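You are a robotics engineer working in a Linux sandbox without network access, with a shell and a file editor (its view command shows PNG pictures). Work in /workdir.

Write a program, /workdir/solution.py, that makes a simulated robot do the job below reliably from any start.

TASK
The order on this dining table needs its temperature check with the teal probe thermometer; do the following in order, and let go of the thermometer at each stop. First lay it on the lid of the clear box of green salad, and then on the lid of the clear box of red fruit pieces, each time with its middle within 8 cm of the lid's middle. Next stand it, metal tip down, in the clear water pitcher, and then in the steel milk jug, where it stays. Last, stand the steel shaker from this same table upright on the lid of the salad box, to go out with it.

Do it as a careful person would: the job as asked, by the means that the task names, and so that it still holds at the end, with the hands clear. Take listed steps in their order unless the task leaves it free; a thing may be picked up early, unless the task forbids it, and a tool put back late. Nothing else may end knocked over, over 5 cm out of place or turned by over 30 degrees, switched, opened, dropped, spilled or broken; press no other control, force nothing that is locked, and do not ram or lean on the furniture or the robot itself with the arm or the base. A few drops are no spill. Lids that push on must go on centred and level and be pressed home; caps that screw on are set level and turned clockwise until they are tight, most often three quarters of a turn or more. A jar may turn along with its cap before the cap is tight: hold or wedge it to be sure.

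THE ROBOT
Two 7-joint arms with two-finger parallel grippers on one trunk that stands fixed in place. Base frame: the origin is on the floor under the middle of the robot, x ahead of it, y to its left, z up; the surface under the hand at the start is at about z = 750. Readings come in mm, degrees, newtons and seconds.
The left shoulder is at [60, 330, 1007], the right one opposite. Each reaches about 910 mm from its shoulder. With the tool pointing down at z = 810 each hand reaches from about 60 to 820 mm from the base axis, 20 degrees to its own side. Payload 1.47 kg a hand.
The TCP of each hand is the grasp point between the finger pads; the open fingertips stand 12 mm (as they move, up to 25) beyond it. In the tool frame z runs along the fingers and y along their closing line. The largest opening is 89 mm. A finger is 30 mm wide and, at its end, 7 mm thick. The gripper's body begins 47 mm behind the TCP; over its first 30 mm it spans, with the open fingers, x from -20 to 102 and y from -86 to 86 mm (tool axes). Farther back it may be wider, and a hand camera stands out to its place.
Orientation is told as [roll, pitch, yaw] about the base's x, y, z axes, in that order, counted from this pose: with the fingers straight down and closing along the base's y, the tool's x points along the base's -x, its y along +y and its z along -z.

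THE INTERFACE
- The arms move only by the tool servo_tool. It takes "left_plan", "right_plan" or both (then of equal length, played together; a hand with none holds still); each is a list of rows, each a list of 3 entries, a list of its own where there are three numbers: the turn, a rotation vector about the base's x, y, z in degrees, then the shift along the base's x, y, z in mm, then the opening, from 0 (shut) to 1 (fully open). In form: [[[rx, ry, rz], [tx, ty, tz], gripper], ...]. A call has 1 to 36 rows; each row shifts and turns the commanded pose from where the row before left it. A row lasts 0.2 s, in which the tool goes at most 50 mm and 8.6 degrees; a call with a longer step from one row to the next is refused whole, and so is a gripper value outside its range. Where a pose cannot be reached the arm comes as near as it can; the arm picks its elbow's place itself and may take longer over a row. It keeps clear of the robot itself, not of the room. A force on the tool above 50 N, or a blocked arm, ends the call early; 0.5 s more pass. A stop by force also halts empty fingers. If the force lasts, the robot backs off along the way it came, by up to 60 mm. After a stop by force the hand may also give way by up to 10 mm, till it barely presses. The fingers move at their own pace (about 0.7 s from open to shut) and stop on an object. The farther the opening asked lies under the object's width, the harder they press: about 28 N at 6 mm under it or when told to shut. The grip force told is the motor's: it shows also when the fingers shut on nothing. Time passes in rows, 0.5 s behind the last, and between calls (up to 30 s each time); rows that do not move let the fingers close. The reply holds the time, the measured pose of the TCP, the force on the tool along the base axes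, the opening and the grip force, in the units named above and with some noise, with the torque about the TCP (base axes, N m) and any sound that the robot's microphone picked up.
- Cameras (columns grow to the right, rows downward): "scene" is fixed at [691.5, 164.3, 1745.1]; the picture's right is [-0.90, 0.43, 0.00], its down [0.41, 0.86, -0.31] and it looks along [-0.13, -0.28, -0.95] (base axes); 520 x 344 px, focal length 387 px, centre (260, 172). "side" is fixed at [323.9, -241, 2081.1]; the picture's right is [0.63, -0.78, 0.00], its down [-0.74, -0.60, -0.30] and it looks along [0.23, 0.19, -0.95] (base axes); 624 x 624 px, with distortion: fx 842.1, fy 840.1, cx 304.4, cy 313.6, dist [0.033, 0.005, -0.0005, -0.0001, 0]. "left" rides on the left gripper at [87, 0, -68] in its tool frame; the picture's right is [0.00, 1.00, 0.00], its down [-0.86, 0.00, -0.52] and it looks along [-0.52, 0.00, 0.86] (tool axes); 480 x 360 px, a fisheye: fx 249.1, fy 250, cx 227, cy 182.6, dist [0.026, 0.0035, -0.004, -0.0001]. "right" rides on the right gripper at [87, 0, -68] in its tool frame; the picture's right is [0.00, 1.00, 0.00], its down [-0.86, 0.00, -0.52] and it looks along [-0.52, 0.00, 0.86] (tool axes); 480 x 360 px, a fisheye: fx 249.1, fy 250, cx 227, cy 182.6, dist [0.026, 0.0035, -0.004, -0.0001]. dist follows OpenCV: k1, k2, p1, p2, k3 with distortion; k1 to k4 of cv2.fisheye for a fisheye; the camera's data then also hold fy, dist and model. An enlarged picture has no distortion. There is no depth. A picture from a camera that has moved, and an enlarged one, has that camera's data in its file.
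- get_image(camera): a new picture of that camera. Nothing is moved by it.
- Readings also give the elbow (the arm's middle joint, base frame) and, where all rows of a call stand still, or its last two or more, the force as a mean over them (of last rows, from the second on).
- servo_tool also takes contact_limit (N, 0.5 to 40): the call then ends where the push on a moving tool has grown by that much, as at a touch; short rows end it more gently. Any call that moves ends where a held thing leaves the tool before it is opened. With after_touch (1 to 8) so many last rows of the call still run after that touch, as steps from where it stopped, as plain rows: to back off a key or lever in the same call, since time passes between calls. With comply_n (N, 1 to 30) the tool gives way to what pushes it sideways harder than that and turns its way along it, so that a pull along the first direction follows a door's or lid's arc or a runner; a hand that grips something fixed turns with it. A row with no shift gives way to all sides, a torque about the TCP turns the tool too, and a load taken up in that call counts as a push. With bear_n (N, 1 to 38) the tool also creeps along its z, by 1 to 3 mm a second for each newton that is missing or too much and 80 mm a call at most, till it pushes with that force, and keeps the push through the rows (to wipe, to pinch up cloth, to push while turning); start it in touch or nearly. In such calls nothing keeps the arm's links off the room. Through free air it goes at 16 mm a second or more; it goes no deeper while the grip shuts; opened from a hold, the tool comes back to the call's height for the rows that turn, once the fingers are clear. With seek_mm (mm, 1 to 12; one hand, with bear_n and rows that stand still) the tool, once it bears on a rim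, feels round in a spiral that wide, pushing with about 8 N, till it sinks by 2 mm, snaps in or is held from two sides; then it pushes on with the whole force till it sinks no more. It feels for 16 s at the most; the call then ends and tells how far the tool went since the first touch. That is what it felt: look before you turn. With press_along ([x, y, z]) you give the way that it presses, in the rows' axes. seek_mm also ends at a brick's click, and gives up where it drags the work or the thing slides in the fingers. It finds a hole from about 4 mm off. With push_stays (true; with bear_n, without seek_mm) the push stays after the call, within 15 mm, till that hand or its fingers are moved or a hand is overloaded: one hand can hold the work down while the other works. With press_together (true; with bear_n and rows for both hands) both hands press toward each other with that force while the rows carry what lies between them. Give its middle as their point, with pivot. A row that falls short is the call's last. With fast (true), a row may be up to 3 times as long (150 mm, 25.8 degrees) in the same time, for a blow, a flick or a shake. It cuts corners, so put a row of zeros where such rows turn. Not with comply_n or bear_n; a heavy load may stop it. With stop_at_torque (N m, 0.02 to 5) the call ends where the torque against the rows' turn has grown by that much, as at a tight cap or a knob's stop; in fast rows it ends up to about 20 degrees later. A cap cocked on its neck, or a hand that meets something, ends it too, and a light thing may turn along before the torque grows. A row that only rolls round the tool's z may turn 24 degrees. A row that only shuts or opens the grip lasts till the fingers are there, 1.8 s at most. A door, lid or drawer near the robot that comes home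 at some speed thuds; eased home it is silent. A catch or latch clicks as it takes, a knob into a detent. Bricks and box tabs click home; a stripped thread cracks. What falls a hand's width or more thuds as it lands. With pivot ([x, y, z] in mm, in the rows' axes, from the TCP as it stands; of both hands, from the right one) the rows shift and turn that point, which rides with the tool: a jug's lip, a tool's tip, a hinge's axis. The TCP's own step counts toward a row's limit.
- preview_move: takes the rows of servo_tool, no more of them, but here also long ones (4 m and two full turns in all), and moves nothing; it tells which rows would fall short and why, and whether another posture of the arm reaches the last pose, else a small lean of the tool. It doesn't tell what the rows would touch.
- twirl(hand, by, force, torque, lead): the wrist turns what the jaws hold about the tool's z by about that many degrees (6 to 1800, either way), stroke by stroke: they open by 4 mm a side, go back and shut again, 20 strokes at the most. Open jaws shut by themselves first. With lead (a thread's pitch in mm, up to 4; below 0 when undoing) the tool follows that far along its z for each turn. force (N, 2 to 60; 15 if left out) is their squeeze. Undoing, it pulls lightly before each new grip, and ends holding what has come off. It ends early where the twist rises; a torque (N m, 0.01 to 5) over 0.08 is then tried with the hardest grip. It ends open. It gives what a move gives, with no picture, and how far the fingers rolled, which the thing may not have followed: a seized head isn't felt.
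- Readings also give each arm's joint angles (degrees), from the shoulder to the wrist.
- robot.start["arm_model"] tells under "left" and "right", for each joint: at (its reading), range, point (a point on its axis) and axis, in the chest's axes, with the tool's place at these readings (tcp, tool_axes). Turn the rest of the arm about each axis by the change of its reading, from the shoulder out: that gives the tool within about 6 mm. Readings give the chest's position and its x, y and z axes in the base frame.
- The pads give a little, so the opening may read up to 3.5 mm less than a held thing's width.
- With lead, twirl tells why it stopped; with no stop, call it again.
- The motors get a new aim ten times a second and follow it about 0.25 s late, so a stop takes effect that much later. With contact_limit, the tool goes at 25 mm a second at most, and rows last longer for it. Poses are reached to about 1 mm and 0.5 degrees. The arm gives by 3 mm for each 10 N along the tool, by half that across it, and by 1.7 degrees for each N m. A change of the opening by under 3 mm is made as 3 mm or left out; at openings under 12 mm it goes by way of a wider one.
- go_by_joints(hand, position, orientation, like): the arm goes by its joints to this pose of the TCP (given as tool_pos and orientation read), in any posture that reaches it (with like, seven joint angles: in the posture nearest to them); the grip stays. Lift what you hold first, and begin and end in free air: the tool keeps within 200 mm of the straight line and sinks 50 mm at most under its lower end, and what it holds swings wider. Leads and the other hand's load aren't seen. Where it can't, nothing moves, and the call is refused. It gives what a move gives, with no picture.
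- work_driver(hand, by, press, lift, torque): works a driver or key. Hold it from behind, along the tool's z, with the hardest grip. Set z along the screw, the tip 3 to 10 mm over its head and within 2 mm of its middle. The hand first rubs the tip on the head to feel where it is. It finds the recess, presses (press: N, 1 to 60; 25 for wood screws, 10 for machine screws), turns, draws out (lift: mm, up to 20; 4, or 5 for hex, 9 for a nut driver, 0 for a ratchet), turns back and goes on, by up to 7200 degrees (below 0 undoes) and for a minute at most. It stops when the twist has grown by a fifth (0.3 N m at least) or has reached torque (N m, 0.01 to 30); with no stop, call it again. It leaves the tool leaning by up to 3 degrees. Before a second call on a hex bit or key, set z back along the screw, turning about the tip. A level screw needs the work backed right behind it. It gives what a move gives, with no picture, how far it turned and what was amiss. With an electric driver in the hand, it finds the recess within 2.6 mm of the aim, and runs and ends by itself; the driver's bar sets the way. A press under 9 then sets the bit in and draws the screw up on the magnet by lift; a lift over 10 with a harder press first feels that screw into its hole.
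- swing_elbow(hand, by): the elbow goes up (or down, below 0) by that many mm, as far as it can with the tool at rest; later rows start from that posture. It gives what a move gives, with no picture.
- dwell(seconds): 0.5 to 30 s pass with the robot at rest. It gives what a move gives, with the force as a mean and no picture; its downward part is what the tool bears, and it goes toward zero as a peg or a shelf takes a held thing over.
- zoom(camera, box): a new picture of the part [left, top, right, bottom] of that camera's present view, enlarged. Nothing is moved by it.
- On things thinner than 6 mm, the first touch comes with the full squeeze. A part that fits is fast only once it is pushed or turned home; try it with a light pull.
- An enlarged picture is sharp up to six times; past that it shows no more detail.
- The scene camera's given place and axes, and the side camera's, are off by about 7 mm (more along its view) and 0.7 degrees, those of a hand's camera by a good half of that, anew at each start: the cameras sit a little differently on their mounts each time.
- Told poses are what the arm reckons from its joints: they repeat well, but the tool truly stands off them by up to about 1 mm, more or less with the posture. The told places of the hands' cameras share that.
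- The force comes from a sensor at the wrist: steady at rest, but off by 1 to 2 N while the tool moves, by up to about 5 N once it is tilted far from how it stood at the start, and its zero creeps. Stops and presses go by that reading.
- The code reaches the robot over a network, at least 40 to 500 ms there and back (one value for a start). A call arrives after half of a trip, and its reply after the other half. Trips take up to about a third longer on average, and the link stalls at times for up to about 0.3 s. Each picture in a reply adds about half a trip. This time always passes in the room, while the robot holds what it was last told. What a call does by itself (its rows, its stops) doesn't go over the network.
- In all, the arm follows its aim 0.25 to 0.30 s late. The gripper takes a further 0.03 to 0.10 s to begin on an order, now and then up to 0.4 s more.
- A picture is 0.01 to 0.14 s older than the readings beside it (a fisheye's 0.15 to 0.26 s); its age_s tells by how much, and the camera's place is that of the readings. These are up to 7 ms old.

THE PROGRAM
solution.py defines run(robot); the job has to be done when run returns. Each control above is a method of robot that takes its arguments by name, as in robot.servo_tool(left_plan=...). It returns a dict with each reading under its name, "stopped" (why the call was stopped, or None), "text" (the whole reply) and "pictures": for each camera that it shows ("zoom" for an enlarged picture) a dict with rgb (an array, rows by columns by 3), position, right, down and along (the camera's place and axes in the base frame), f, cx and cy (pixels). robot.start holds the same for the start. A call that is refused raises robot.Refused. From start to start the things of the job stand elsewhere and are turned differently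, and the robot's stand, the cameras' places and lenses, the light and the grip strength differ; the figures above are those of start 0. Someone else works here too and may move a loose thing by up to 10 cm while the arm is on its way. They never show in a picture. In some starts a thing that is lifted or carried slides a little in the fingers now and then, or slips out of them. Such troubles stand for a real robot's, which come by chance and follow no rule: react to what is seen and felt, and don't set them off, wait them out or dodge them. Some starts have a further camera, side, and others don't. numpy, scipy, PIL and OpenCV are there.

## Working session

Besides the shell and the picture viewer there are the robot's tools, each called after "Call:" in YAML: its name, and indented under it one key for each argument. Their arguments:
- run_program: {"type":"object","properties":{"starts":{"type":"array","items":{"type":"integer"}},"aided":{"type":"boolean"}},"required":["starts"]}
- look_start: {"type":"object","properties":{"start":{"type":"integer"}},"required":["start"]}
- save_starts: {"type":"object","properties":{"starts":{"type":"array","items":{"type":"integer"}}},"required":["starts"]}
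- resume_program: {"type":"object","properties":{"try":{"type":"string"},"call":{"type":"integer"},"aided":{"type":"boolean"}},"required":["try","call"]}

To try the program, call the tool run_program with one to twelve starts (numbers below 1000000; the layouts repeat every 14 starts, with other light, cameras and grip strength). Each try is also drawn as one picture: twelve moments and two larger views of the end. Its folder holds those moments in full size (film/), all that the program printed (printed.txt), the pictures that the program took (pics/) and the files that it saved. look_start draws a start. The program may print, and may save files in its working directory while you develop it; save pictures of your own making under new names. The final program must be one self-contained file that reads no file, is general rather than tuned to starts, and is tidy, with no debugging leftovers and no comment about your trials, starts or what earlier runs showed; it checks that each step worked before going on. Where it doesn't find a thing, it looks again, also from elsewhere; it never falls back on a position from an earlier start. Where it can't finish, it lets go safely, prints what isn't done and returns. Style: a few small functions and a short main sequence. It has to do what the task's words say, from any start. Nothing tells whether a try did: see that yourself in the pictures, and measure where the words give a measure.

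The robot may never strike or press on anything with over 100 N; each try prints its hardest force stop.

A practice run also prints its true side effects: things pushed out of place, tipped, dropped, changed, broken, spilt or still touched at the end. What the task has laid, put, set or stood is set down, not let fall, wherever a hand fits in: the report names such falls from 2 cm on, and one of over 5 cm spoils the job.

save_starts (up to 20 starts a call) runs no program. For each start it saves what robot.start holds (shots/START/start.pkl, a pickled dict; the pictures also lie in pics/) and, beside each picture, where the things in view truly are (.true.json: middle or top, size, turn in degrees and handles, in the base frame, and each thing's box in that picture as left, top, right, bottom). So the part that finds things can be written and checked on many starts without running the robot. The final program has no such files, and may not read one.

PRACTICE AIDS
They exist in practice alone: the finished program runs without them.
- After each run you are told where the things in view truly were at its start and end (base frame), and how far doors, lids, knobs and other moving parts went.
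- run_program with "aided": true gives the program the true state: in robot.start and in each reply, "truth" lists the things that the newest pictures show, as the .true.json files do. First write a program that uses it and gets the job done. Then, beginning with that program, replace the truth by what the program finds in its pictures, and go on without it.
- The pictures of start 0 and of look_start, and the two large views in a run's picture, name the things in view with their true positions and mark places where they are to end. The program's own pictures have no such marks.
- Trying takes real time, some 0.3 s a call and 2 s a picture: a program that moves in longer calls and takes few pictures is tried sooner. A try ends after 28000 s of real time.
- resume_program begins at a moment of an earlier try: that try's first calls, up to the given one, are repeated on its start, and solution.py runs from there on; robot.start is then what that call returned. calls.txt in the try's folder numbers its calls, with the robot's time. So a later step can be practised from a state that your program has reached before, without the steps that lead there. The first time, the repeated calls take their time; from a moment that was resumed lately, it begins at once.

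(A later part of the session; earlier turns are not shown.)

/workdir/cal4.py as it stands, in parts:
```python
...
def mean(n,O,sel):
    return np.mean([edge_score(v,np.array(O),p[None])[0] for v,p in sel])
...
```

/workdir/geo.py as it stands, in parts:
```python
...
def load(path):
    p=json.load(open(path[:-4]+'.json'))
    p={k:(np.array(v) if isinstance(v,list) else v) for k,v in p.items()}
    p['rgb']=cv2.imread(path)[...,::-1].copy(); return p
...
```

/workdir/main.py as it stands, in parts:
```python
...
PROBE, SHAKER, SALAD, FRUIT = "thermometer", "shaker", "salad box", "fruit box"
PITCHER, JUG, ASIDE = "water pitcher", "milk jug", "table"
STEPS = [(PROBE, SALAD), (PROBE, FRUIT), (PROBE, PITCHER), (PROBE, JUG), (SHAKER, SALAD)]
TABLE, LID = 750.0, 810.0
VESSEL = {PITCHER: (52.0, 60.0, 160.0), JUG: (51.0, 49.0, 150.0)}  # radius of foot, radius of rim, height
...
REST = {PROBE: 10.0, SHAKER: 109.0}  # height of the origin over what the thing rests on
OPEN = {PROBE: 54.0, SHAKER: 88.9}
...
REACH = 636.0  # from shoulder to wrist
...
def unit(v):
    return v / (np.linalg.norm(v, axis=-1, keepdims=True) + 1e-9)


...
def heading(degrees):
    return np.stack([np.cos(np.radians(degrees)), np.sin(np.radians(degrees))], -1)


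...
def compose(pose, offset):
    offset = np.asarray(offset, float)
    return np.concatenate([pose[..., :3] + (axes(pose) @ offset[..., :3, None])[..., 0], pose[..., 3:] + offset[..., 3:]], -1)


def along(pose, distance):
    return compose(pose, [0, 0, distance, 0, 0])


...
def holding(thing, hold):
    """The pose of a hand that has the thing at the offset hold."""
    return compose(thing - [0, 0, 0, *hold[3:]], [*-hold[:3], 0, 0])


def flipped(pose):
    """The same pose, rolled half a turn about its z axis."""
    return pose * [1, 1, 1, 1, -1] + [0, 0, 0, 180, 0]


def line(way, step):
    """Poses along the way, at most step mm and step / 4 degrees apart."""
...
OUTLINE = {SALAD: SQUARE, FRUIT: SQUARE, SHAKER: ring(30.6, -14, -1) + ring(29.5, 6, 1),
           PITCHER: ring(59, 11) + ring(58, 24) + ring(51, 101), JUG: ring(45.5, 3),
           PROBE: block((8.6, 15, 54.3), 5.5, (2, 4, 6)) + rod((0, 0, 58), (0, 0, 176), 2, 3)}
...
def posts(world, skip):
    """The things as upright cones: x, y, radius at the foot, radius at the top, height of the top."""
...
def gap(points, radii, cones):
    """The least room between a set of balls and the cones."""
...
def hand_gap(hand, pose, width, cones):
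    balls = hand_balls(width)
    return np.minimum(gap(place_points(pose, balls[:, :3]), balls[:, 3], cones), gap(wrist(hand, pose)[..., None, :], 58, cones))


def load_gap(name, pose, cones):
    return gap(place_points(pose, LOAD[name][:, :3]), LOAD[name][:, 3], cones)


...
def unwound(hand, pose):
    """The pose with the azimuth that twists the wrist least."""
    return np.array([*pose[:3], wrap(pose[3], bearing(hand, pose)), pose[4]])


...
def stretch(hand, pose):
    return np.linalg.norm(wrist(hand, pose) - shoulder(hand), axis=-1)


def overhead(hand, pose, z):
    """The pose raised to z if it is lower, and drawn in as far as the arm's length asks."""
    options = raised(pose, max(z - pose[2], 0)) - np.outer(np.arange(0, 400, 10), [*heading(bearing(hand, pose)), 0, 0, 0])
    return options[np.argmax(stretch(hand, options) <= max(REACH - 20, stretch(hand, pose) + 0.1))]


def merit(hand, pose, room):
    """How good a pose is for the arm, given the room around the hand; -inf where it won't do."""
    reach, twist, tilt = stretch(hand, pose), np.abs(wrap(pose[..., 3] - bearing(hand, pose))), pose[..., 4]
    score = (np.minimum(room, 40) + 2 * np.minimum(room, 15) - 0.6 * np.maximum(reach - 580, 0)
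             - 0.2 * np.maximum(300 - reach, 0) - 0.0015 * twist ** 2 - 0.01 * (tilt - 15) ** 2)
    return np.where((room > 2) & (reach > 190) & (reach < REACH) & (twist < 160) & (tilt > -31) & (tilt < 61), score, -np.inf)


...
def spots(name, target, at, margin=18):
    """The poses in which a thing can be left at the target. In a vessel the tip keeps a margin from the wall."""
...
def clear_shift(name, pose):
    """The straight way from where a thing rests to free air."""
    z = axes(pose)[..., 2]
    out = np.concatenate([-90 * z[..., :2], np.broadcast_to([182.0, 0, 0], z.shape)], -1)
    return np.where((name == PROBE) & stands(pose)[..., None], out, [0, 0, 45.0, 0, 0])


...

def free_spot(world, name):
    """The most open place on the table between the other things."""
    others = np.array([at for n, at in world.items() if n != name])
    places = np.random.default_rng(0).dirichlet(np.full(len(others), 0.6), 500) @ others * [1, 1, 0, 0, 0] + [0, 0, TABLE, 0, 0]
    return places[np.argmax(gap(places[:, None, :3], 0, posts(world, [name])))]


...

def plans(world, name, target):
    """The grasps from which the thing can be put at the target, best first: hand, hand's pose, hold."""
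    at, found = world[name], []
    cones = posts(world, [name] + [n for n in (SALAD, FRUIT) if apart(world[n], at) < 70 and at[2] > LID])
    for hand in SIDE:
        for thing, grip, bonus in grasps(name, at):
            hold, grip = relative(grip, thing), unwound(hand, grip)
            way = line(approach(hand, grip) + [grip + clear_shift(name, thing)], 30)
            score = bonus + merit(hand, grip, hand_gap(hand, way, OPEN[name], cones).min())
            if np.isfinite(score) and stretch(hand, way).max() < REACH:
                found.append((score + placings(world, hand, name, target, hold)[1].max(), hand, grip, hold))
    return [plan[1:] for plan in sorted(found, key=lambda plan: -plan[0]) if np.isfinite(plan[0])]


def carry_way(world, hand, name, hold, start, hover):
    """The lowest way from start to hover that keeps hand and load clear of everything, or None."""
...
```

```bash
cd /workdir && sed -n 310,440p main.py
```

```text
def hand_balls(width):
    t, y = fingertip(width), width / 2
    pair = [(x, y + 5, t - 6, 7) for x in (-9, 9)] + [(x, y + 7, t - z, 8) for x in (-8, 8) for z in (18, 32)]
    pair += [(0, y + 10, t - 46, 16), (0, 41 + 0.37 * width, t - 74, 13), (0, 27, -72, 28), (0, 22, -110, 35), (0, 15, -148, 40)]
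    single = [(0, 0, -190, 45), (0, 0, -235, 48), (-45, 0, -103, 25), (95, 0, -84, 20), (62, 0, -108, 12)]
    return np.array(pair + [(x, -y, z, r) for x, y, z, r in pair] + single, float)


def posts(world, skip):
    """The things as upright cones: x, y, radius at the foot, radius at the top, height of the top."""
    cones = []
    for name, at in world.items():
        if name in skip:
            continue
        if name in VESSEL:
            cones.append((*at[:2], 58 if name == JUG else VESSEL[name][0], VESSEL[name][1], at[2]))
            cones += [(*(at[:2] + d * heading(at[3])), 14, 14, at[2] - 8) for d in (75, 102)]
        elif name in LOAD:
            cones += [(*p[:2], r, r, p[2] + min(r, 22)) for p, r in zip(place_points(at, LOAD[name][:, :3]), LOAD[name][:, 3])]
        else:
            cones += [(*at[:2], 55, 55, LID)] + [(*(at[:2] + 56 * heading(at[3] + a)), 18, 18, LID) for a in (45, 135, 225, 315)]
    return np.array(cones)


def gap(points, radii, cones):
    """The least room between a set of balls and the cones."""
    x, y, foot, rim, top = cones.T
    p = points[..., None, :]
    out = np.hypot(p[..., 0] - x, p[..., 1] - y) - foot - (rim - foot) * np.clip((p[..., 2] - TABLE) / (top - TABLE), 0, 1)
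    up = p[..., 2] - top
    distance = np.hypot(np.maximum(out, 0), np.maximum(up, 0)) + np.minimum(np.maximum(out, up), 0)
    return (distance.min(-1) - radii).min(-1)


def hand_gap(hand, pose, width, cones):
    balls = hand_balls(width)
    return np.minimum(gap(place_points(pose, balls[:, :3]), balls[:, 3], cones), gap(wrist(hand, pose)[..., None, :], 58, cones))


def load_gap(name, pose, cones):
    return gap(place_points(pose, LOAD[name][:, :3]), LOAD[name][:, 3], cones)


def shoulder(hand):
    return np.array([60.0, 330.0 * SIDE[hand], 1007.0])


def bearing(hand, pose):
    out = pose[..., :2] - shoulder(hand)[:2]
    return np.degrees(np.arctan2(out[..., 1], out[..., 0]))


def unwound(hand, pose):
    """The pose with the azimuth that twists the wrist least."""
    return np.array([*pose[:3], wrap(pose[3], bearing(hand, pose)), pose[4]])


def mirrored(hand, pose):
    return np.array(pose, float) * [1, SIDE[hand], 1, SIDE[hand], 1]


def wrist(hand, pose):
    z, flange = axes(pose)[..., 2], along(pose, -247)[..., :3]
    out = flange - shoulder(hand)
    return flange - 76 * unit(out - z * (out * z).sum(-1, keepdims=True))


def stretch(hand, pose):
    return np.linalg.norm(wrist(hand, pose) - shoulder(hand), axis=-1)


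def overhead(hand, pose, z):
    """The pose raised to z if it is lower, and drawn in as far as the arm's length asks."""
    options = raised(pose, max(z - pose[2], 0)) - np.outer(np.arange(0, 400, 10), [*heading(bearing(hand, pose)), 0, 0, 0])
    return options[np.argmax(stretch(hand, options) <= max(REACH - 20, stretch(hand, pose) + 0.1))]


def merit(hand, pose, room):
    """How good a pose is for the arm, given the room around the hand; -inf where it won't do."""
    reach, twist, tilt = stretch(hand, pose), np.abs(wrap(pose[..., 3] - bearing(hand, pose))), pose[..., 4]
    score = (np.minimum(room, 40) + 2 * np.minimum(room, 15) - 0.6 * np.maximum(reach - 580, 0)
             - 0.2 * np.maximum(300 - reach, 0) - 0.0015 * twist ** 2 - 0.01 * (tilt - 15) ** 2)
    return np.where((room > 2) & (reach > 190) & (reach < REACH) & (twist < 160) & (tilt > -31) & (tilt < 61), score, -np.inf)


def grasps(name, at):
    """Ways to take a thing: its pose, rolled to suit the hand, the hand's pose, and a bonus."""
    if name == SHAKER:
        for yaw, tilt in grid(range(0, 360, 15), range(0, 61, 10)):
            yield np.array([*at[:3], yaw, 0]), along(np.array([*at[:3], yaw, tilt]), -2), 0
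        return
    for thing in (at, flipped(at)):
        if stands(at):
            for turn in range(-30, 31, 10):
                yield thing, along(compose(thing, [0, 0, -38, 0, turn]), -12), -0.2 * abs(turn)
            continue
        for tilt, offset in grid(range(-10, 51, 5), [-38, -25, -10, 10, 25, 40, 48]):
            (c, s), spot = heading(tilt), along(thing, offset)
            rise = fingertip(32) * c + 15 * abs(s) - 7
            back = 0.5 * (rise - 3) * s / c * heading(thing[3])
            yield thing, np.array([*(spot[:2] - back), spot[2] + rise, thing[3], tilt]), -0.1 * abs(offset - 5)


def spots(name, target, at, margin=18):
    """The poses in which a thing can be left at the target. In a vessel the tip keeps a margin from the wall."""
    poses = at * [1, 1, 1, 0, 0] + grid([0], [0], [REST[name]], range(0, 360, 10), [0])
    if name == SHAKER:
        return poses
    if target in VESSEL:
        foot, rim, height = VESSEL[target]
        span, rise = foot - margin + rim - 9, height - 6
        poses[:, :2] += (foot - margin) * heading(poses[:, 3])
        poses[:, 2], poses[:, 4] = TABLE + 5, np.degrees(np.arctan2(span, rise) - np.arcsin(10 / np.hypot(span, rise)))
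    poses = along(poses, -TIP) if target in VESSEL else along(poses + [0, 0, 0, 0, 90], -20)
    return np.vstack([poses, flipped(poses)])


def clear_shift(name, pose):
    """The straight way from where a thing rests to free air."""
    z = axes(pose)[..., 2]
    out = np.concatenate([-90 * z[..., :2], np.broadcast_to([182.0, 0, 0], z.shape)], -1)
    return np.where((name == PROBE) & stands(pose)[..., None], out, [0, 0, 45.0, 0, 0])


def approach(hand, grip):
    ready = along(grip, -90)
    return [overhead(hand, ready, 1000), ready, grip]
```

```bash
cd /workdir && cat dbg.py; cat t3.py; cat data.py; ls runs/009_start11 runs/009_start11/film; sed -n 80,110p runs/009_start11/calls.txt | cut -c1-200
```

```text
# ---- debug tail
import pickle as _pk, time as _tm
_N = open("notes.txt", "w"); _LOG = []; _TRUE = {}; _RIG = []
def _note(*a): print(*a, file=_N, flush=True)
def _r(v): return None if v is None else np.round(np.asarray(v, float), 1).tolist()
def _truth(ts):
    for t in ts or []:
        if "centre" not in t: continue
        n = {"probe thermometer": PROBE, "oregano shaker": SHAKER}.get(t["name"], t["name"]); c = np.array(t["centre"], float)
        if n == PROBE:
            d = unit(c - t["handles"][0]); _TRUE[n] = np.array([*(c - 62.5 * d), np.degrees(np.arctan2(d[1], d[0])), np.degrees(np.arccos(-d[2]))])
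        elif n == SHAKER: _TRUE[n] = np.array([c[0], c[1], c[2] + 44, 0, t.get("tilt", 0)])
        elif n in VESSEL:
            d = unit(np.array(t["handles"][0][:2]) - c[:2]); _TRUE[n] = np.array([*(c[:2] - 29 * d), c[2] + VESSEL[n][2] / 2, np.degrees(np.arctan2(d[1], d[0])), 0])
        elif n in (SALAD, FRUIT): _TRUE[n] = np.array([c[0], c[1], LID, t["yaw"], 0])
def _picture(self, camera):
    q = self.robot.get_image(camera=camera); _truth(q.get("truth")); p = q["pictures"][camera]; p["id"] = len(_LOG)
    _LOG.append(dict(cam=camera, pic=p, truth=q.get("truth"), true=dict(_TRUE), poses={h: self.pose(h) for h in SIDE}, clock=self.state["clock"])); _RIG[:] = [self]
    return p
Rig.picture = _picture
_CALLS = []
def _wrap(name, show):
    f = globals()[name]
    def g(*a):
        t = _tm.time(); pre = show(a, None, True); out = f(*a); s = show(a, out, False)
        if s: _note(s, "(%.1fs)" % (_tm.time() - t))
        return out
    globals()[name] = g
def _sfind(a, out, pre):
    if pre: return
    views, name = a[:2]; _CALLS.append(dict(f="find", ids=[v.picture.get("id") for v in views], name=name, world=dict(a[2]), span=a[3:] and a[3], out=out))
    s = "    find %s %s %s" % (name, [v.picture.get("id") for v in views], _r(out))
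    if out is not None:
        s += " ev %s" % np.round([float(v.match(name, out[None])[0]) for v in views], 2).tolist()
        if name in _TRUE:
            d = out - _TRUE[name]; d[3] = 0 if name == SHAKER else (d[3] + 45) % 90 - 45 if name in (SALAD, FRUIT) else wrap(d[3]); s += " err %s%s" % (_r(d), " BAD" * int(np.abs(d).max() > 8))
    return s
_wrap("find", _sfind)
_wrap("go_to_grasp", lambda a, o, pre: None if pre else "%s -> %s: %s t=%.0f" % (a[2], a[3], o and (o[0], _r(o[1]), _r(o[2])), a[0].state["clock"]))
_wrap("pick_up", lambda a, o, pre: None if pre else "  pick %s width %s" % (o, a[0].state[a[2] + "_width"]))
def _sstill(a, o, pre):
    if pre: return
    _CALLS.append(dict(f="still", ids=[a[0].picture.get("id")], name=a[1], at=a[2], out=o))
    return "    still %s [%s]" % (o, a[0].picture.get("id"))
_wrap("is_still_at", _sstill)
_wrap("carry", lambda a, o, pre: None if pre else "  carry %s width %s" % (_r(o), a[0].state[a[2] + "_width"]))
def _slower(a, o, pre):
    rig, hand, name, hold, goal = a
    if pre:
        _CALLS.append(dict(f="hover", ids=list(range(len(_LOG) - 3, len(_LOG))), name=name, hand=hand, hold=hold, pose=rig.pose(hand), goal=goal))
        if name in _TRUE and name == PROBE:
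            h = rig.pose(hand); T = _TRUE[name] if abs(wrap(_TRUE[name][3] - h[3])) < 90 else flipped(_TRUE[name]); d = relative(h, T) - hold; d[3] = wrap(d[3]); _note("    true slide", _r(d))
        return
    return "  lower %s off %s" % (o, _r(rig.pose(hand) - unwound(hand, holding(goal, hold))))
_wrap("lower", _slower)
_wrap("is_placed", lambda a, o, pre: None if pre else "  placed %s" % o)
_mv = Rig.move
def _move(self, hand, *way, **k):
    ok = _mv(self, hand, *way, **k)
    if not ok and k.get("step") != 1.5: _note("    move", hand, "short by", _r(unwound(hand, way[-1]) - self.pose(hand)), str(self.state["stopped"])[:110], self.state[hand + "_width"], "t", self.state["clock"])
    return ok
Rig.move = _move
_re = Rig.reaches
def _reaches(self, hand, *way):
    ok = _re(self, hand, *way)
    if not ok: _note("    no reach", hand, _r(way[-1]))
    return ok
Rig.reaches = _reaches
def _attempt(self, control, **k):
    try: self.state = control(**k)
    except self.robot.Refused as x:
        _note("    refused", k, str(x)[:160]); return False
    return True
Rig.attempt = _attempt
_run = run
def run(robot):
    try: _run(robot)
    finally: _pk.dump(dict(log=_LOG, calls=_CALLS, shifts=_RIG[0].shifts), open("log.pkl", "wb"))
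import pickle,time
from main import *
import data
for s in (0,3,5):
    L=data.logs('008',s); E=[e for e in L[:7] if e['cam']!='scene']; t=time.time()
    sh={c:hand_camera_shift([e['pic'] for e in E if e['cam']==c]) for c in SIDE}; print(sh,time.time()-t)
    V=[View(e['pic'],sh[e['cam']]) for e in E]; w={}
    for n in OUTLINE:
        t=time.time(); w[n]=find(V,n,w); print(n,w[n].round(1),L[0]['world'][n].round(),round(time.time()-t,1))
    t=time.time(); print(scene_camera_shift(L[7]['pic'],w),time.time()-t)
    for name,target in STEPS+[(PROBE,ASIDE),(SHAKER,ASIDE)]:
        t=time.time(); P=plans(w,name,target)
        hand,grip,hold=P[0]; goals,sc=placings(w,hand,name,target,hold); goal=goals[np.argmax(sc)]; end=unwound(hand,holding(goal,hold))
        way=carry_way(w,hand,name,hold,grip+clear_shift(name,w[name]),end+clear_shift(name,goal))
        w[name]=flipped(goal) if goal[4]<0 else goal
        print('  ',target,len(P),hand,grip.round(),end.round(),goal.round(),way is not None,target!=ASIDE and is_placed(w,name,target),round(time.time()-t,1))
import pickle,numpy as np
from motion import *
from testplan import truthworld
def logs(run,s):
    L=pickle.load(open(f'runs/{run}_start{s}/log.pkl','rb'))
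    W={}
    first=truthworld(L[:9])
    W=dict(first)
    for e in L:
        w=truthworld([e]); W=dict(W); W.update(w); e['world']=W; e['seen']=set(w)
    return L
runs/009_start11:
calls.txt
film
film.png
log.pkl
notes.txt
pics
printed.txt
solution.py

runs/009_start11/film:
00_0s.png
01_40s.png
02_83s.png
03_112s.png
04_161s.png
05_203s.png
06_294s.png
07_364s.png
08_411s.png
09_446s.png
10_533s.png
11_594s.png
80 160.0 s get_image
81 160.7 s get_image
82 169.3 s servo_tool
83 172.3 s servo_tool
84 173.7 s servo_tool
85 178.2 s servo_tool
86 178.7 s get_image
87 179.3 s get_image
88 179.9 s get_image
89 182.9 s servo_tool
90 185.0 s go_by_joints
91 185.5 s preview_move
92 187.4 s servo_tool
93 187.8 s preview_move
94 189.1 s servo_tool
95 190.2 s servo_tool
96 190.7 s get_image
97 191.2 s get_image
98 191.8 s get_image
99 197.7 s servo_tool
100 198.2 s get_image
101 200.3 s servo_tool
102 202.8 s servo_tool
103 203.2 s preview_move
104 205.6 s dwell
105 207.2 s servo_tool
106 211.8 s servo_tool
107 212.2 s get_image
108 212.8 s get_image
109 213.4 s get_image
110 220.9 s go_by_joints
```

View /workdir/runs/009_start11/film.png

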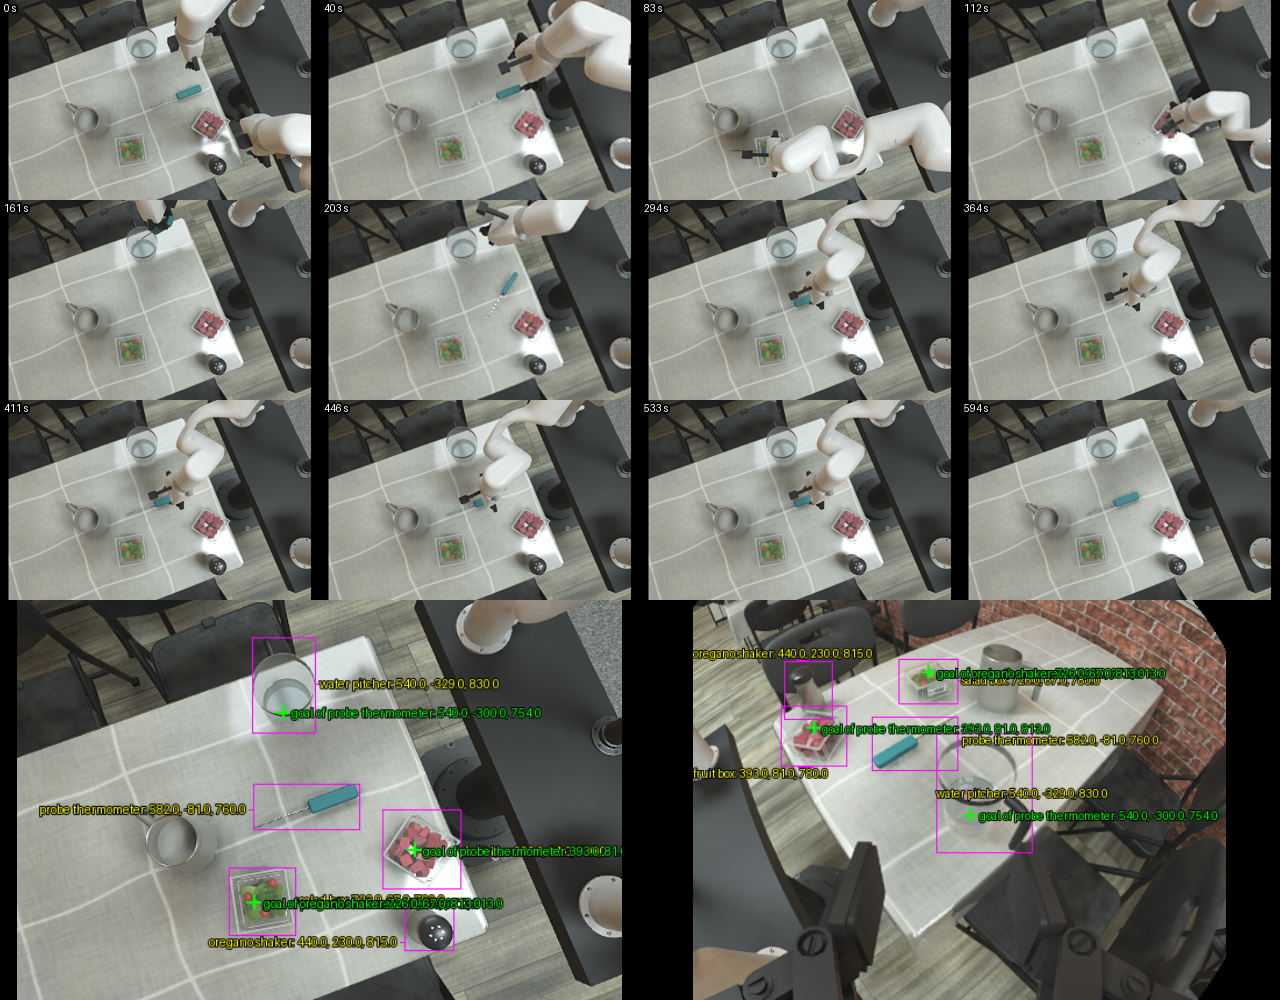

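```bash
cd /workdir && nproc && cat > layouts.py <<'E'
import json,glob,pickle,numpy as np
from main import *
def world_of(s):
    W={}
    for f in glob.glob(f'shots/{s}/**/*.true.json',recursive=True):
        T=json.load(open(f)); T=T if isinstance(T,list) else T.get('things',T)
        for t in T:
            if "centre" not in t: continue
            n = {"probe thermometer": PROBE, "oregano shaker": SHAKER}.get(t["name"], t["name"]); c = np.array(t["centre"], float)
            if n == PROBE:
                d = unit(c - t["handles"][0]); W[n] = np.array([*(c - 62.5 * d), np.degrees(np.arctan2(d[1], d[0])), np.degrees(np.arccos(-d[2]))])
            elif n == SHAKER: W[n] = np.array([c[0], c[1], c[2] + 44, 0, 0])
            elif n in VESSEL:
                d = unit(np.array(t["handles"][0][:2]) - c[:2]); W[n] = np.array([*(c[:2] - 29 * d), c[2] + VESSEL[n][2] / 2, np.degrees(np.arctan2(d[1], d[0])), 0])
            elif n in (SALAD, FRUIT): W[n] = np.array([c[0], c[1], LID, t["yaw"], 0])
    return W
if __name__=='__main__':
    for s in range(20):
        w=world_of(s); print(s,' '.join('%s %s'%(n[:5],w[n][[0,1,3]].round().astype(int).tolist() if n in w else None) for n in OUTLINE))
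E
python3 layouts.py; ls runs; for s in 8 9 10; do echo == $s; grep -v "^    find" runs/009_start$s/notes.txt | cut -c1-150; done
```

```text
2
0 salad [868, 10, 90] fruit [598, 7, -86] shake [490, 230, 0] water [590, -300, -90] milk  None therm [489, -73, -104]
1 salad [810, 47, -125] fruit [384, 50, 0] shake [440, 230, 0] water [540, -300, -90] milk  [650, 78, -86] therm [366, -191, 4]
2 salad [572, 67, 68] fruit [380, 123, -56] shake [440, 330, 0] water [540, -200, -90] milk  None therm [470, -49, 174]
3 salad [748, 107, 48] fruit [417, 84, 115] shake [390, 280, 0] water [490, -250, -90] milk  [657, -134, -91] therm [309, -160, -84]
4 salad [676, 75, -155] fruit [534, 20, 88] shake [440, 230, 0] water [540, -300, -90] milk  None therm [355, -210, 68]
5 salad [512, -32, -122] fruit [358, 105, 178] shake [440, 230, 0] water [540, -300, -90] milk  None therm [526, -211, 180]
6 salad [687, 56, 117] fruit [375, 42, -139] shake [440, 230, 0] water [540, -300, -90] milk  [733, -187, -96] therm [408, -113, -88]
7 salad [661, 113, 103] fruit [350, 112, -102] shake [390, 280, 0] water [490, -250, -90] milk  [593, -54, -80] therm [466, -104, 95]
8 salad [587, 184, 138] fruit [402, 164, 118] shake [390, 330, 0] water [490, -200, -90] milk  [706, -26, 30] therm [554, -2, -175]
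9 salad [631, 166, 131] fruit [365, 172, 62] shake [440, 330, 0] water [540, -200, -90] milk  [699, -37, -101] therm [470, -37, -165]
10 salad [563, 66, -89] fruit [374, 91, 66] shake [440, 230, 0] water [540, -300, -90] milk  None therm [389, -64, -76]
11 salad [726, 67, -10] fruit [393, 81, 125] shake [440, 230, 0] water [540, -300, -90] milk  None therm [419, -77, 1]
12 salad [639, 139, 73] fruit [413, 53, -173] shake [490, 280, 0] water [590, -250, -90] milk  [714, -101, 13] therm [475, -199, 104]
13 salad [603, 82, 132] fruit [446, 31, -108] shake [390, 230, 0] water [490, -300, -90] milk  [757, -72, -95] therm [318, -66, 95]
14 salad [868, 10, 90] fruit [598, 7, -86] shake [490, 230, 0] water [590, -300, -90] milk  None therm [489, -73, -104]
15 salad [810, 47, -125] fruit [384, 50, 0] shake [440, 230, 0] water [540, -300, -90] milk  [650, 78, -86] therm [366, -191, 4]
16 salad [572, 67, 68] fruit [380, 123, -56] shake [440, 330, 0] water [540, -200, -90] milk  None therm [470, -49, 174]
17 salad [748, 107, 48] fruit [417, 84, 115] shake [390, 280, 0] water [490, -250, -90] milk  [657, -134, -91] therm [309, -160, -84]
18 salad [676, 75, -155] fruit [534, 20, 88] shake [440, 230, 0] water [540, -300, -90] milk  [724, -159, -24] therm [355, -210, 68]
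19 salad [512, -32, -122] fruit [358, 105, 178] shake [440, 230, 0] water [540, -300, -90] milk  None therm [526, -211, 180]
002_start3
003_start3
004_start3
005_start0
005_start1
005_start10
005_start11
005_start2
005_start3
005_start4
005_start5
005_start6
005_start7
005_start8
005_start9
006_start0
006_start1
006_start5
006_start8
007_start0
008_start0
008_start1
008_start2
008_start3
008_start4
008_start5
008_start6
008_start7
009_start10
009_start11
009_start8
009_start9
== 8
thermometer -> salad box: ('right', [541.8, -1.3, 781.4, 4.1, 25.0], [3.9, 0.0, 25.4, 0.0, -115.0]) t=35 (16.6s)
    still True [10] (0.0s)
  pick True width 32.0 (41.3s)
  carry [603.5, 200.3, 820.0, 400.0, -90.0] width 32.0 (11.9s)
    true slide [-0.8, 0.1, -0.2, -0.4, 0.7]
  lower True off [-0.2, 0.1, 0.5, 0.1, 0.0] (14.2s)
  placed True (0.0s)
thermometer -> fruit box: ('left', [610.1, 206.0, 839.8, 39.4, 10.0], [-11.8, 0.0, 17.6, 0.0, -100.9]) t=77 (32.7s)
    still True [20] (0.0s)
  pick True width 32.0 (38.8s)
  carry [416.8, 152.6, 820.0, 300.0, -90.0] width 32.0 (15.6s)
    true slide [-1.1, 0.5, 0.0, -0.1, 0.3]
  lower True off [-0.2, -0.6, -0.0, -0.1, 0.1] (15.2s)
  placed True (0.0s)
thermometer -> water pitcher: ('right', [441.0, 111.8, 840.1, 119.4, 50.0], [15.6, -0.0, 49.9, 0.0, 40.0]) t=117 (30.9s)
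    still True [30] (0.0s)
  pick True width 32.0 (40.3s)
  carry [453.9, -176.7, 917.3, 330.0, 25.6] width 32.0 (23.7s)
    true slide [-0.9, -0.3, -0.2, -1.0, -0.1]
  lower True off [0.4, 0.3, 0.2, 0.0, 0.1] (38.4s)
  placed True (0.0s)
thermometer -> milk jug: ('left', [433.3, -163.9, 955.2, -30.0, 19.4], [6.6, -0.0, 49.4, 0.0, 10.0]) t=167 (30.4s)
    still True [40] (0.0s)
  pick True width 32.0 (40.2s)
  carry [673.1, -5.1, 920.3, 330.0, 23.3] width 32.0 (13.1s)
    true slide [-0.4, 0.1, 1.9, -0.6, -1.0]
  lower True off [-0.4, 0.2, 4.5, -0.2, -0.1] (39.6s)
  placed True (0.0s)
shaker -> salad box: ('right', [391.6, 331.1, 860.7, 60.0, 30.0], [0.0, 0.0, 2.0, 0.0, -30.0]) t=208 (23.3s)
    still True [50] (0.0s)
  pick True width 63.2 (33.4s)
  carry [588.2, 187.5, 919.0, 40.0, 0.0] width 63.2 (10.1s)
  lower True off [0.4, 1.2, 1.0, -0.2, -0.3] (13.7s)
  placed True (0.0s)
== 9
thermometer -> salad box: ('right', [442.3, -47.5, 781.4, 14.8, 25.0], [17.5, -0.0, 31.7, 0.0, -115.0]) t=36 (17.0s)
    still True [10] (0.0s)
  pick True width 32.0 (46.5s)
  carry [647.7, 181.2, 820.0, 400.0, -90.0] width 32.0 (12.7s)
    true slide [-3.6, 0.2, -1.5, -0.3, -0.7]
  lower True off [0.0, 0.3, 0.0, -0.2, 0.2] (17.2s)
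  placed True (0.0s)
thermometer -> fruit box: ('left', [676.0, 204.3, 841.8, 40.0, 5.0], [-38.8, 0.0, 15.6, 0.0, -94.4]) t=81 (34.3s)
    still True [20] (0.1s)
  pick True width 32.0 (40.8s)
  carry [367.0, 153.4, 820.0, 280.0, -90.0] width 32.0 (18.4s)
    true slide [-1.1, 0.5, -0.3, 0.1, -0.0]
  lower True off [0.7, -0.6, 0.4, -0.3, 0.1] (16.4s)
  placed True (0.0s)
thermometer -> water pitcher: ('right', [376.3, 107.4, 833.8, 100.2, 50.0], [16.9, -0.0, 48.7, 0.0, 42.6]) t=124 (32.4s)
    still True [30] (0.0s)
  pick True width 32.0 (46.4s)
  carry [501.9, -178.8, 917.3, 330.0, 25.6] width 32.0 (24.9s)
    true slide [1.3, -0.6, 0.0, 1.4, 0.6]
  lower True off [0.3, 0.7, -0.2, 0.2, 0.1] (43.2s)
  placed True (0.0s)
thermometer -> milk jug: ('left', [483.6, -166.2, 957.5, -30.5, 19.6], [6.6, 0.0, 49.4, 0.0, 10.0]) t=176 (29.9s)
    still True [40] (0.0s)
  pick True width 32.0 (43.3s)
  carry [665.2, -17.6, 920.3, 330.0, 23.3] width 32.0 (11.9s)
    true slide [-0.6, 0.5, 0.2, 2.7, -0.7]
  lower True off [0.3, -0.4, 0.9, 0.3, 0.1] (30.9s)
  placed True (0.0s)
shaker -> salad box: ('right', [441.3, 331.3, 860.7, 60.0, 30.0], [0.0, 0.0, 2.0, 0.0, -30.0]) t=220 (26.1s)
    still True [50] (0.0s)
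  pick True width 63.4 (36.2s)
  carry [632.4, 168.3, 919.0, 40.0, 0.0] width 63.4 (11.1s)
  lower True off [-0.9, -0.2, 0.9, -0.4, 0.2] (16.2s)
  placed True (0.0s)
== 10
thermometer -> salad box: ('left', [393.6, -71.6, 779.5, -76.8, 10.0], [-11.8, 0.0, 17.8, 0.0, 80.0]) t=41 (17.6s)
    still True [10] (0.1s)
  pick True width 32.0 (50.6s)
  carry [546.9, 80.2, 820.0, 330.0, 90.0] width 32.0 (17.0s)
    true slide [-0.7, 1.8, 0.4, 0.4, -0.1]
  lower True off [0.3, -0.2, 0.7, -0.1, 0.1] (17.2s)
  placed True (0.0s)
thermometer -> fruit box: ('right', [554.5, 77.8, 840.4, -29.5, 15.0], [-12.7, -0.0, 17.7, 0.0, 75.0]) t=98 (39.7s)
    still True [20] (0.0s)
  pick True width 32.0 (53.4s)
  carry [376.5, 72.7, 820.0, 100.0, 90.0] width 32.0 (23.2s)
    true slide [0.6, 0.6, -4.2, 0.5, 2.3]
  lower True off [0.5, -0.2, -1.2, 0.3, 0.1] (20.8s)
  placed True (0.0s)
thermometer -> water pitcher: ('right', [389.9, 26.9, 840.1, 100.5, 50.0], [15.6, 0.0, 49.9, 0.0, 40.0]) t=150 (27.8s)
    still True [30] (0.0s)
  pick True width 32.0 (54.1s)
  carry [508.6, -269.3, 917.3, 320.0, 25.6] width 32.0 (26.0s)
    true slide [0.7, -1.1, -2.2, 2.9, 0.2]
  lower True off [0.7, 0.4, -3.0, -0.2, 0.4] (42.8s)
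  placed True (0.0s)
thermometer -> milk jug: ('right', [490.0, -255.3, 953.5, -39.8, 19.5], [6.6, 0.0, 49.4, 0.0, 10.0]) t=207 (18.7s)
    still True [40] (0.0s)
  pick True width 32.4 (44.0s)
  carry [706.4, -142.4, 920.3, 0.0, 23.3] width 32.4 (10.6s)
    true slide [1.6, -0.7, -0.5, -0.2, -1.8]
  lower True off [-0.1, 0.2, 0.2, -0.3, 0.3] (37.6s)
  placed True (0.0s)
shaker -> salad box: ('right', [438.8, 231.3, 861.0, 60.0, 10.0], [-0.0, -0.0, 2.0, 0.0, -10.0]) t=258 (22.1s)
    still True [50] (0.0s)
  pick True width 63.2 (42.5s)
  carry [564.2, 70.2, 919.0, 40.0, 0.0] width 63.2 (12.5s)
  lower True off [0.2, 0.2, 1.0, -0.3, -0.4] (18.5s)
  placed True (0.0s)
```

```bash
cd /workdir && cat > mklay.py <<'E'
import pickle,numpy as np
from layouts import *
import data
L={}
for s in range(14):
    w=world_of(s)
    if JUG not in w:
        w2=world_of(s+14) if s+14<20 else {}
        if JUG in w2: w[JUG]=w2[JUG]
        else:
            E=pickle.load(open(f'runs/005_start{s}/log.pkl','rb'))
            E=E if isinstance(E,list) else E['log']
            for e in E:
                for t in e.get('truth') or []:
                    if t['name']=='milk jug':
                        c=np.array(t['centre'],float); d = unit(np.array(t["handles"][0][:2]) - c[:2]); w[JUG] = np.array([*(c[:2] - 29 * d), c[2] + 75, np.degrees(np.arctan2(d[1], d[0])), 0])
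    L[s]=w; print(s,w[JUG].round())
pickle.dump(L,open('lay.pkl','wb'))
E
python3 mklay.py
python3 - <<'E'
import re
s=open('/workdir/main.py').read()
old=s[s.index('def free_spot(world, name):'):s.index('def plans(world, name, target):')]
new='''def free_places(world, name):
    """Some open places on the table, between the other things."""
    others = np.array([at for n, at in world.items() if n != name])
    places = np.random.default_rng(0).dirichlet(np.full(len(others), 0.5), 60) @ others * [1, 1, 0, 0, 0] + [0, 0, TABLE, 0, 0]
    return places[np.argsort(-gap(places[:, None, :3], 0, posts(world, [name])))[:12]]


def placings(world, hand, name, target, hold):
    """The spots at the target, with their scores for a hand that has the thing at the offset hold."""
    if target == ASIDE:
        goals = np.vstack([spots(name, target, place)[::3] for place in free_places(world, name)])
    else:
        goals = spots(name, target, world[target])
    ends, cones = holding(goals, hold), posts(world, [name] if target in VESSEL else [name, target])
    room = np.min([hand_gap(hand, p, OPEN[name], cones) for p in (ends, along(ends, -60))], 0)
    score = merit(hand, ends, np.minimum(room, load_gap(name, goals, posts(world, [name, target])) + 10))
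    score[stretch(hand, ends + clear_shift(name, goals)) > REACH] = -np.inf
    ahead = np.where(goals[:, 4:] < 0, flipped(goals), goals)
    if target in VESSEL:  # lean it so that the grip stands over the middle of the table
        inward = np.mean(list(world.values()), 0)[:2] - world[target][:2]
        score += 15 * (goals[:, 4] > 0) - 0.04 * heading(ahead[:, 3]) @ inward
    elif name == PROBE and target != SALAD:  # lay it so that it can next be taken by its end and stood up
        near, again = "left" if world[PITCHER][1] > 0 else "right", compose(ahead, [21, 0, -47, 0, -45])
        score += 0.7 * np.maximum(merit(near, again, hand_gap(near, again, OPEN[name], cones)), -50)
    return goals, score


'''
s=s.replace(old,new)
open('/workdir/main.py','w').write(s)
E
cat > chain.py <<'E'
import pickle,sys,time,numpy as np
from main import *
L=pickle.load(open('lay.pkl','rb'))
def hop(w,name,stop):
    for hand,grip,hold in plans(w,name,stop)[:6]:
        goals,sc=placings(w,hand,name,stop,hold)
        for k in np.argsort(-sc)[:6]:
            if not np.isfinite(sc[k]): break
            goal=goals[k]; end=unwound(hand,holding(goal,hold))
            if carry_way(w,hand,name,hold,grip+clear_shift(name,w[name]),end+clear_shift(name,goal)):
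                return flipped(goal) if goal[4]<0 else goal
        return 'noway'
def chain(w,name,target):
    out=[]
    for _ in range(4):
        for stop in ((target,PITCHER,ASIDE) if target==JUG else (target,ASIDE)):
            g=hop(w,name,stop)
            if g is not None: break
        else: return out+['NOHOLD']
        if isinstance(g,str): return out+[stop[:5]+' NOWAY']
        w[name]=g; out.append(stop[:5])
        if stop==target: return out
    return out+['LOOP']
rng=np.random.default_rng(int(sys.argv[1]))
for s in range(int(sys.argv[1])%2,14,2):
    for k in range(6):
        w=dict(L[s]); name,target=STEPS[[0,1,2,3,3,4][k]]; src=[w[PROBE],w[SALAD],w[FRUIT],w[PITCHER],w[PITCHER],w[SHAKER]][k]
        if name==SHAKER: w[PROBE]=spots(PROBE,JUG,w[JUG])[0]
        while True:
            u=rng.random(); p=src[:2]*u+(1-u)*w[target][:2]+rng.normal(0,60,2)
            at=np.array([*p,TABLE+REST[name],rng.uniform(0,360),90 if name==PROBE else 0])
            if load_gap(name,at,posts(w,[name]))>0 and p[0]>290 and -330<p[1]<330: break
        w[name]=at; t=time.time(); g=load_gap(name,at,posts(w,[name]))
        print(s,target[:5],at.round()[[0,1,3]],'gap',round(g),chain(w,name,target),round(time.time()-t),flush=True)
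E
export OMP_NUM_THREADS=1; (timeout 560 python3 chain.py 0 > c0.txt 2>&1 &  timeout 560 python3 chain.py 1 > c1.txt 2>&1; wait); cat c0.txt c1.txt
```

```text
Traceback (most recent call last):
  File "/workdir/chain.py", line 3, in <module>
    L=pickle.load(open('lay.pkl','rb'))
                  ~~~~^^^^^^^^^^^^^^^^
FileNotFoundError: [Errno 2] No such file or directory: 'lay.pkl'
Traceback (most recent call last):
  File "/workdir/chain.py", line 3, in <module>
    L=pickle.load(open('lay.pkl','rb'))
                  ~~~~^^^^^^^^^^^^^^^^
FileNotFoundError: [Errno 2] No such file or directory: 'lay.pkl'Traceback (most recent call last):
  File "/workdir/mklay.py", line 16, in <module>
    c=np.array(t['centre'],float); d = unit(np.array(t["handles"][0][:2]) - c[:2]); w[JUG] = np.array([*(c[:2] - 29 * d), c[2] + 75, np.degrees(np.arctan2(d[1], d[0])), 0])
               ~^^^^^^^^^^
KeyError: 'centre'
```

```bash
cd /workdir && sed -i "s/if t\['name'\]=='milk jug':/if t['name']=='milk jug' and 'centre' in t:/" mklay.py && python3 mklay.py && export OMP_NUM_THREADS=1 && (timeout 560 python3 chain.py 0 > c0.txt 2>&1 &  timeout 560 python3 chain.py 1 > c1.txt 2>&1; wait); cat c0.txt c1.txt
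```

```text
0 [ 808. -157.  900. -143.    0.]
1 [650.  78. 900. -86.   0.]
2 [753. 148. 900. -30.   0.]
3 [ 657. -134.  900.  -91.    0.]
4 [ 724. -159.  900.  -24.    0.]
5 [ 827. -119.  900.  167.    0.]
6 [ 733. -187.  900.  -96.    0.]
7 [593. -54. 900. -80.   0.]
8 [706. -26. 900.  30.   0.]
9 [ 699.  -37.  900. -101.    0.]
10 [ 743. -146.  900.  132.    0.]
11 [831. -92. 900. -57.   0.]
12 [ 714. -101.  900.   13.    0.]
13 [757. -72. 900. -95.   0.]
0 salad [586. -73.   1.] gap 4 ['NOHOLD'] 1
0 fruit [688. -33. 233.] gap 6 ['fruit'] 0
0 water [ 609. -150.  140.] gap 36 ['table', 'water'] 6
0 milk  [ 752. -293.   19.] gap 48 ['table', 'water', 'milk '] 3
0 milk  [ 650. -111.  209.] gap 41 ['milk '] 1
0 salad [740. 171. 339.] gap 92 ['salad'] 0
2 salad [531. -41. 179.] gap 26 ['salad'] 1
2 fruit [520. -40. 305.] gap 20 ['fruit'] 1
2 water [387. -48.   4.] gap 37 ['water'] 1
2 milk  [573. -97. 311.] gap 24 ['water NOWAY'] 2
2 milk  [ 596. -134.  317.] gap 18 ['NOHOLD'] 1
2 salad [487. 317. 333.] gap 112 ['salad'] 1
4 salad [398. -79. 142.] gap 71 ['salad'] 1
4 fruit [580. -68. 353.] gap 11 ['fruit'] 0
4 water [ 501. -140.  242.] gap 53 ['water'] 1
4 milk  [ 651. -283.  346.] gap 7 ['table NOWAY'] 2
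4 milk  [ 673. -253.  314.] gap 28 ['water', 'milk '] 1
4 salad [405. 134. 243.] gap 58 ['salad'] 1
6 salad [ 407. -119.   71.] gap 6 ['salad'] 1
6 fruit [ 618. -131.  293.] gap 18 ['fruit'] 1
6 water [420. -43.  23.] gap 11 ['table', 'water'] 2
6 milk  [ 547. -101.  304.] gap 45 ['milk '] 1
6 milk  [ 610. -233.  261.] gap 0 ['NOHOLD'] 1
6 salad [590. 179. 203.] gap 56 ['salad'] 1
8 salad [582.  45. 251.] gap 10 ['salad'] 1
8 fruit [313. 103. 142.] gap 17 ['fruit'] 1
8 water [445. -49.   6.] gap 21 ['water'] 1
8 milk  [ 640. -209.   39.] gap 41 ['milk '] 1
8 milk  [ 586. -154.  270.] gap 26 ['milk '] 1
8 salad [461. 304.  70.] gap 38 ['salad'] 1
10 salad [565. -50. 245.] gap 10 ['salad'] 1
10 fruit [682. -13. 207.] gap 17 ['fruit'] 0
10 water [422. -22. 193.] gap 31 ['water'] 1
10 milk  [640. -64.  70.] gap 5 ['table', 'water', 'milk '] 3
10 milk  [ 662. -209.  133.] gap 29 ['table', 'water', 'milk '] 5
10 salad [506. -36. 208.] gap 6 ['salad'] 1
12 salad [643. -30. 243.] gap 9 ['salad'] 0
12 fruit [656.  50. 185.] gap 2 ['NOHOLD'] 1
12 water [470. -99. 336.] gap 34 ['water'] 1
12 milk  [ 664. -186.  150.] gap 24 ['NOHOLD'] 1
12 milk  [ 637. -124.  116.] gap 4 ['table', 'milk '] 3
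12 salad [577. 258. 165.] gap 20 ['salad'] 1
1 salad [632. -55. 342.] gap 6 ['salad'] 0
1 fruit [510.  58. 231.] gap 15 ['fruit'] 1
1 water [ 466. -120.   53.] gap 31 ['water'] 2
1 milk  [ 613. -213.   69.] gap 8 ['table NOWAY'] 2
1 milk  [ 532. -173.  308.] gap 16 ['milk '] 1
1 salad [490. 130.  99.] gap 20 ['salad'] 1
3 salad [340. -77. 322.] gap 7 ['salad NOWAY'] 2
3 fruit [602. 109. 242.] gap 47 ['fruit'] 1
3 water [495. -92. 143.] gap 17 ['water'] 1
3 milk  [ 553. -293.  235.] gap 2 ['NOHOLD'] 1
3 milk  [ 581. -220.  135.] gap 15 ['NOHOLD'] 1
3 salad [625. 118. 211.] gap 10 ['salad'] 1
5 salad [ 457. -173.  102.] gap 7 ['salad'] 1
5 fruit [561. 143. 217.] gap 13 ['fruit'] 1
5 water [ 447. -185.   27.] gap 30 ['water'] 1
5 milk  [ 637. -264.  243.] gap 7 ['water NOWAY'] 1
5 milk  [ 663. -166.   99.] gap 46 ['water', 'milk '] 1
5 salad [475. 114. 104.] gap 22 ['salad'] 1
7 salad [475.  -6.   9.] gap 4 ['salad'] 1
7 fruit [467. 159.  60.] gap 18 ['fruit'] 1
7 water [ 404. -110.  180.] gap 78 ['water'] 1
7 milk  [ 514. -147.  301.] gap 13 ['milk '] 0
7 milk  [ 473. -121.   77.] gap 24 ['table', 'milk '] 3
7 salad [462. 280. 185.] gap 94 ['salad'] 1
9 salad [532. 109.  73.] gap 2 ['salad'] 1
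9 fruit [486. 215.  44.] gap 4 ['fruit'] 1
9 water [464.  69.  90.] gap 23 ['water'] 1
9 milk  [ 582. -105.  144.] gap 32 ['table', 'milk '] 4
9 milk  [547. -60. 221.] gap 45 ['milk '] 1
9 salad [421. 266. 245.] gap 14 ['salad'] 1
11 salad [643. -40. 111.] gap 29 ['salad'] 1
11 fruit [563.  89.  49.] gap 55 ['fruit'] 1
11 water [493. -85. 258.] gap 37 ['water'] 1
11 milk  [ 636. -248.  308.] gap 38 ['water NOWAY'] 2
11 milk  [ 664. -122.  199.] gap 56 ['table', 'water', 'milk '] 7
11 salad [463. 189. 259.] gap 22 ['salad'] 1
13 salad [502. 134.  95.] gap 4 ['salad'] 1
13 fruit [635.   2.  47.] gap 6 ['NOHOLD'] 1
13 water [ 484. -127.   77.] gap 8 ['table', 'water'] 7
13 milk  [ 609. -166.  335.] gap 35 ['milk '] 1
13 milk  [ 710. -178.  296.] gap 6 ['table', 'milk '] 2
13 salad [336. 117. 277.] gap 34 ['salad'] 1
```

```bash
cd /workdir && cat > t4.py <<'E'
import pickle,sys,time,numpy as np
from main import *
L=pickle.load(open('lay.pkl','rb'))
for s,at,stop in [(2,(573,-97,311),PITCHER),(4,(651,-283,346),ASIDE),(1,(613,-213,69),ASIDE),(3,(340,-77,322),SALAD),(5,(637,-264,243),PITCHER),(11,(636,-248,308),PITCHER)]:
    w=dict(L[s]); name=PROBE; w[name]=np.array([at[0],at[1],760,at[2],90.])
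    P=plans(w,name,stop)
    if not P: print(s,'none'); continue
    hand,grip,hold=P[0]
    goals,sc=placings(w,hand,name,stop,hold); goal=goals[np.argmax(sc)]; end=unwound(hand,holding(goal,hold))
    start,hover=grip+clear_shift(name,w[name]),end+clear_shift(name,goal)
    cones = np.vstack([posts(w, [name]), [600, 0, 2000, 2000, TABLE + 1]])
    print(s,len(P),hand,grip.round(),hover.round())
    way = [start, overhead(hand, start, start[2] + 200), overhead(hand, hover, hover[2] + 100), hover]
    path = line(way, 12)
    print(' hand',hand_gap(hand, path, 60, cones).round()[:22]); print(' load',load_gap(name, compose(path, hold), cones).round()[:22]); print(' str',stretch(hand,path).max())
E
python3 t4.py
```

```text
2 12 right [547. -67. 780. 131. -10.] [ 593. -137. 1143.   50.   54.]
 hand [ 33.  36.  36.  36.  37.  37.  36.  36.  35.  36.  39.  45.  53.  62.
  72.  82.  93. 103. 109. 114. 119. 125.]
 load [22. 22. 21. 20. 20. 19. 19. 18. 17. 17. 19. 25. 33. 42. 52. 62. 73. 84.
 86. 89. 92. 95.]
 str 576.7268725776269
4 14 right [ 662. -286.  780.  -14.  -10.] [ 577. -100.  825.   30.  -10.]
 hand [14. 15. 17. 20. 26. 33. 32. 30. 28. 28. 31. 38. 46. 55. 66. 76. 87. 98.
 92. 86. 81. 76.]
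 load [  5.   3.   2.   0.  -2.  -3.  -5.  -7.  -8. -10.  -3.   8.  19.  31.
  43.  54.  66.  78.  73.  67.  62.  57.]
 str 613.904958458996
1 26 right [ 627. -176.  777.   69.    0.] [521.  16. 822.  60.   0.]
 hand [ 26.  31.  37.  45.  54.  64.  72.  72.  71.  71.  73.  76.  81.  87.
  93. 101. 110. 119. 120. 121. 124. 128.]
 load [ 5.  5.  4.  3.  3.  2.  2.  1.  0. -0.  4. 13. 23. 34. 45. 56. 68. 79.
 75. 72. 69. 66.]
 str 575.2443088372879
3 121 left [357. -90. 781. -38.  20.] [750. 106. 886. -20.  20.]
 hand [ 52.  63.  73.  77.  83.  89.  97. 105. 114. 123. 125. 128. 131. 136.
 141. 147. 153. 160. 156. 153. 150. 147.]
 load [ 4.  3.  3.  2.  2.  1.  0. -0. -1. -1.  9. 21. 32. 44. 56. 68. 79. 91.
 90. 90. 91. 93.]
 str 598.4694263108794
5 4 right [ 655. -230.  779.   63.   -5.] [ 593. -237. 1142.   50.   59.]
 hand [ 17.  20.  27.  35.  45.  45.  45.  44.  44.  44.  46.  51.  58.  66.
  75.  85.  95. 105. 113. 121. 130. 139.]
 load [ 7.  7.  6.  5.  5.  4.  4.  3.  2.  2.  6. 14. 24. 35. 46. 57. 68. 80.
 85. 91. 96. 95.]
 str 602.3803544818207
11 5 right [ 606. -210.  780.  -52.   50.] [ 474. -245. 1151.  -40.  -14.]
 hand [ 10.  10.   9.   9.   8.   7.   7.   7.   9.  11.  17.  26.  37.  48.
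  59.  70.  82.  94. 102. 111. 120. 129.]
 load [ 36.  35.  35.  34.  34.  33.  32.  32.  31.  31.  32.  37.  43.  51.
  59.  69.  79.  89.  94.  98. 102. 105.]
 str 611.5955639668729
```

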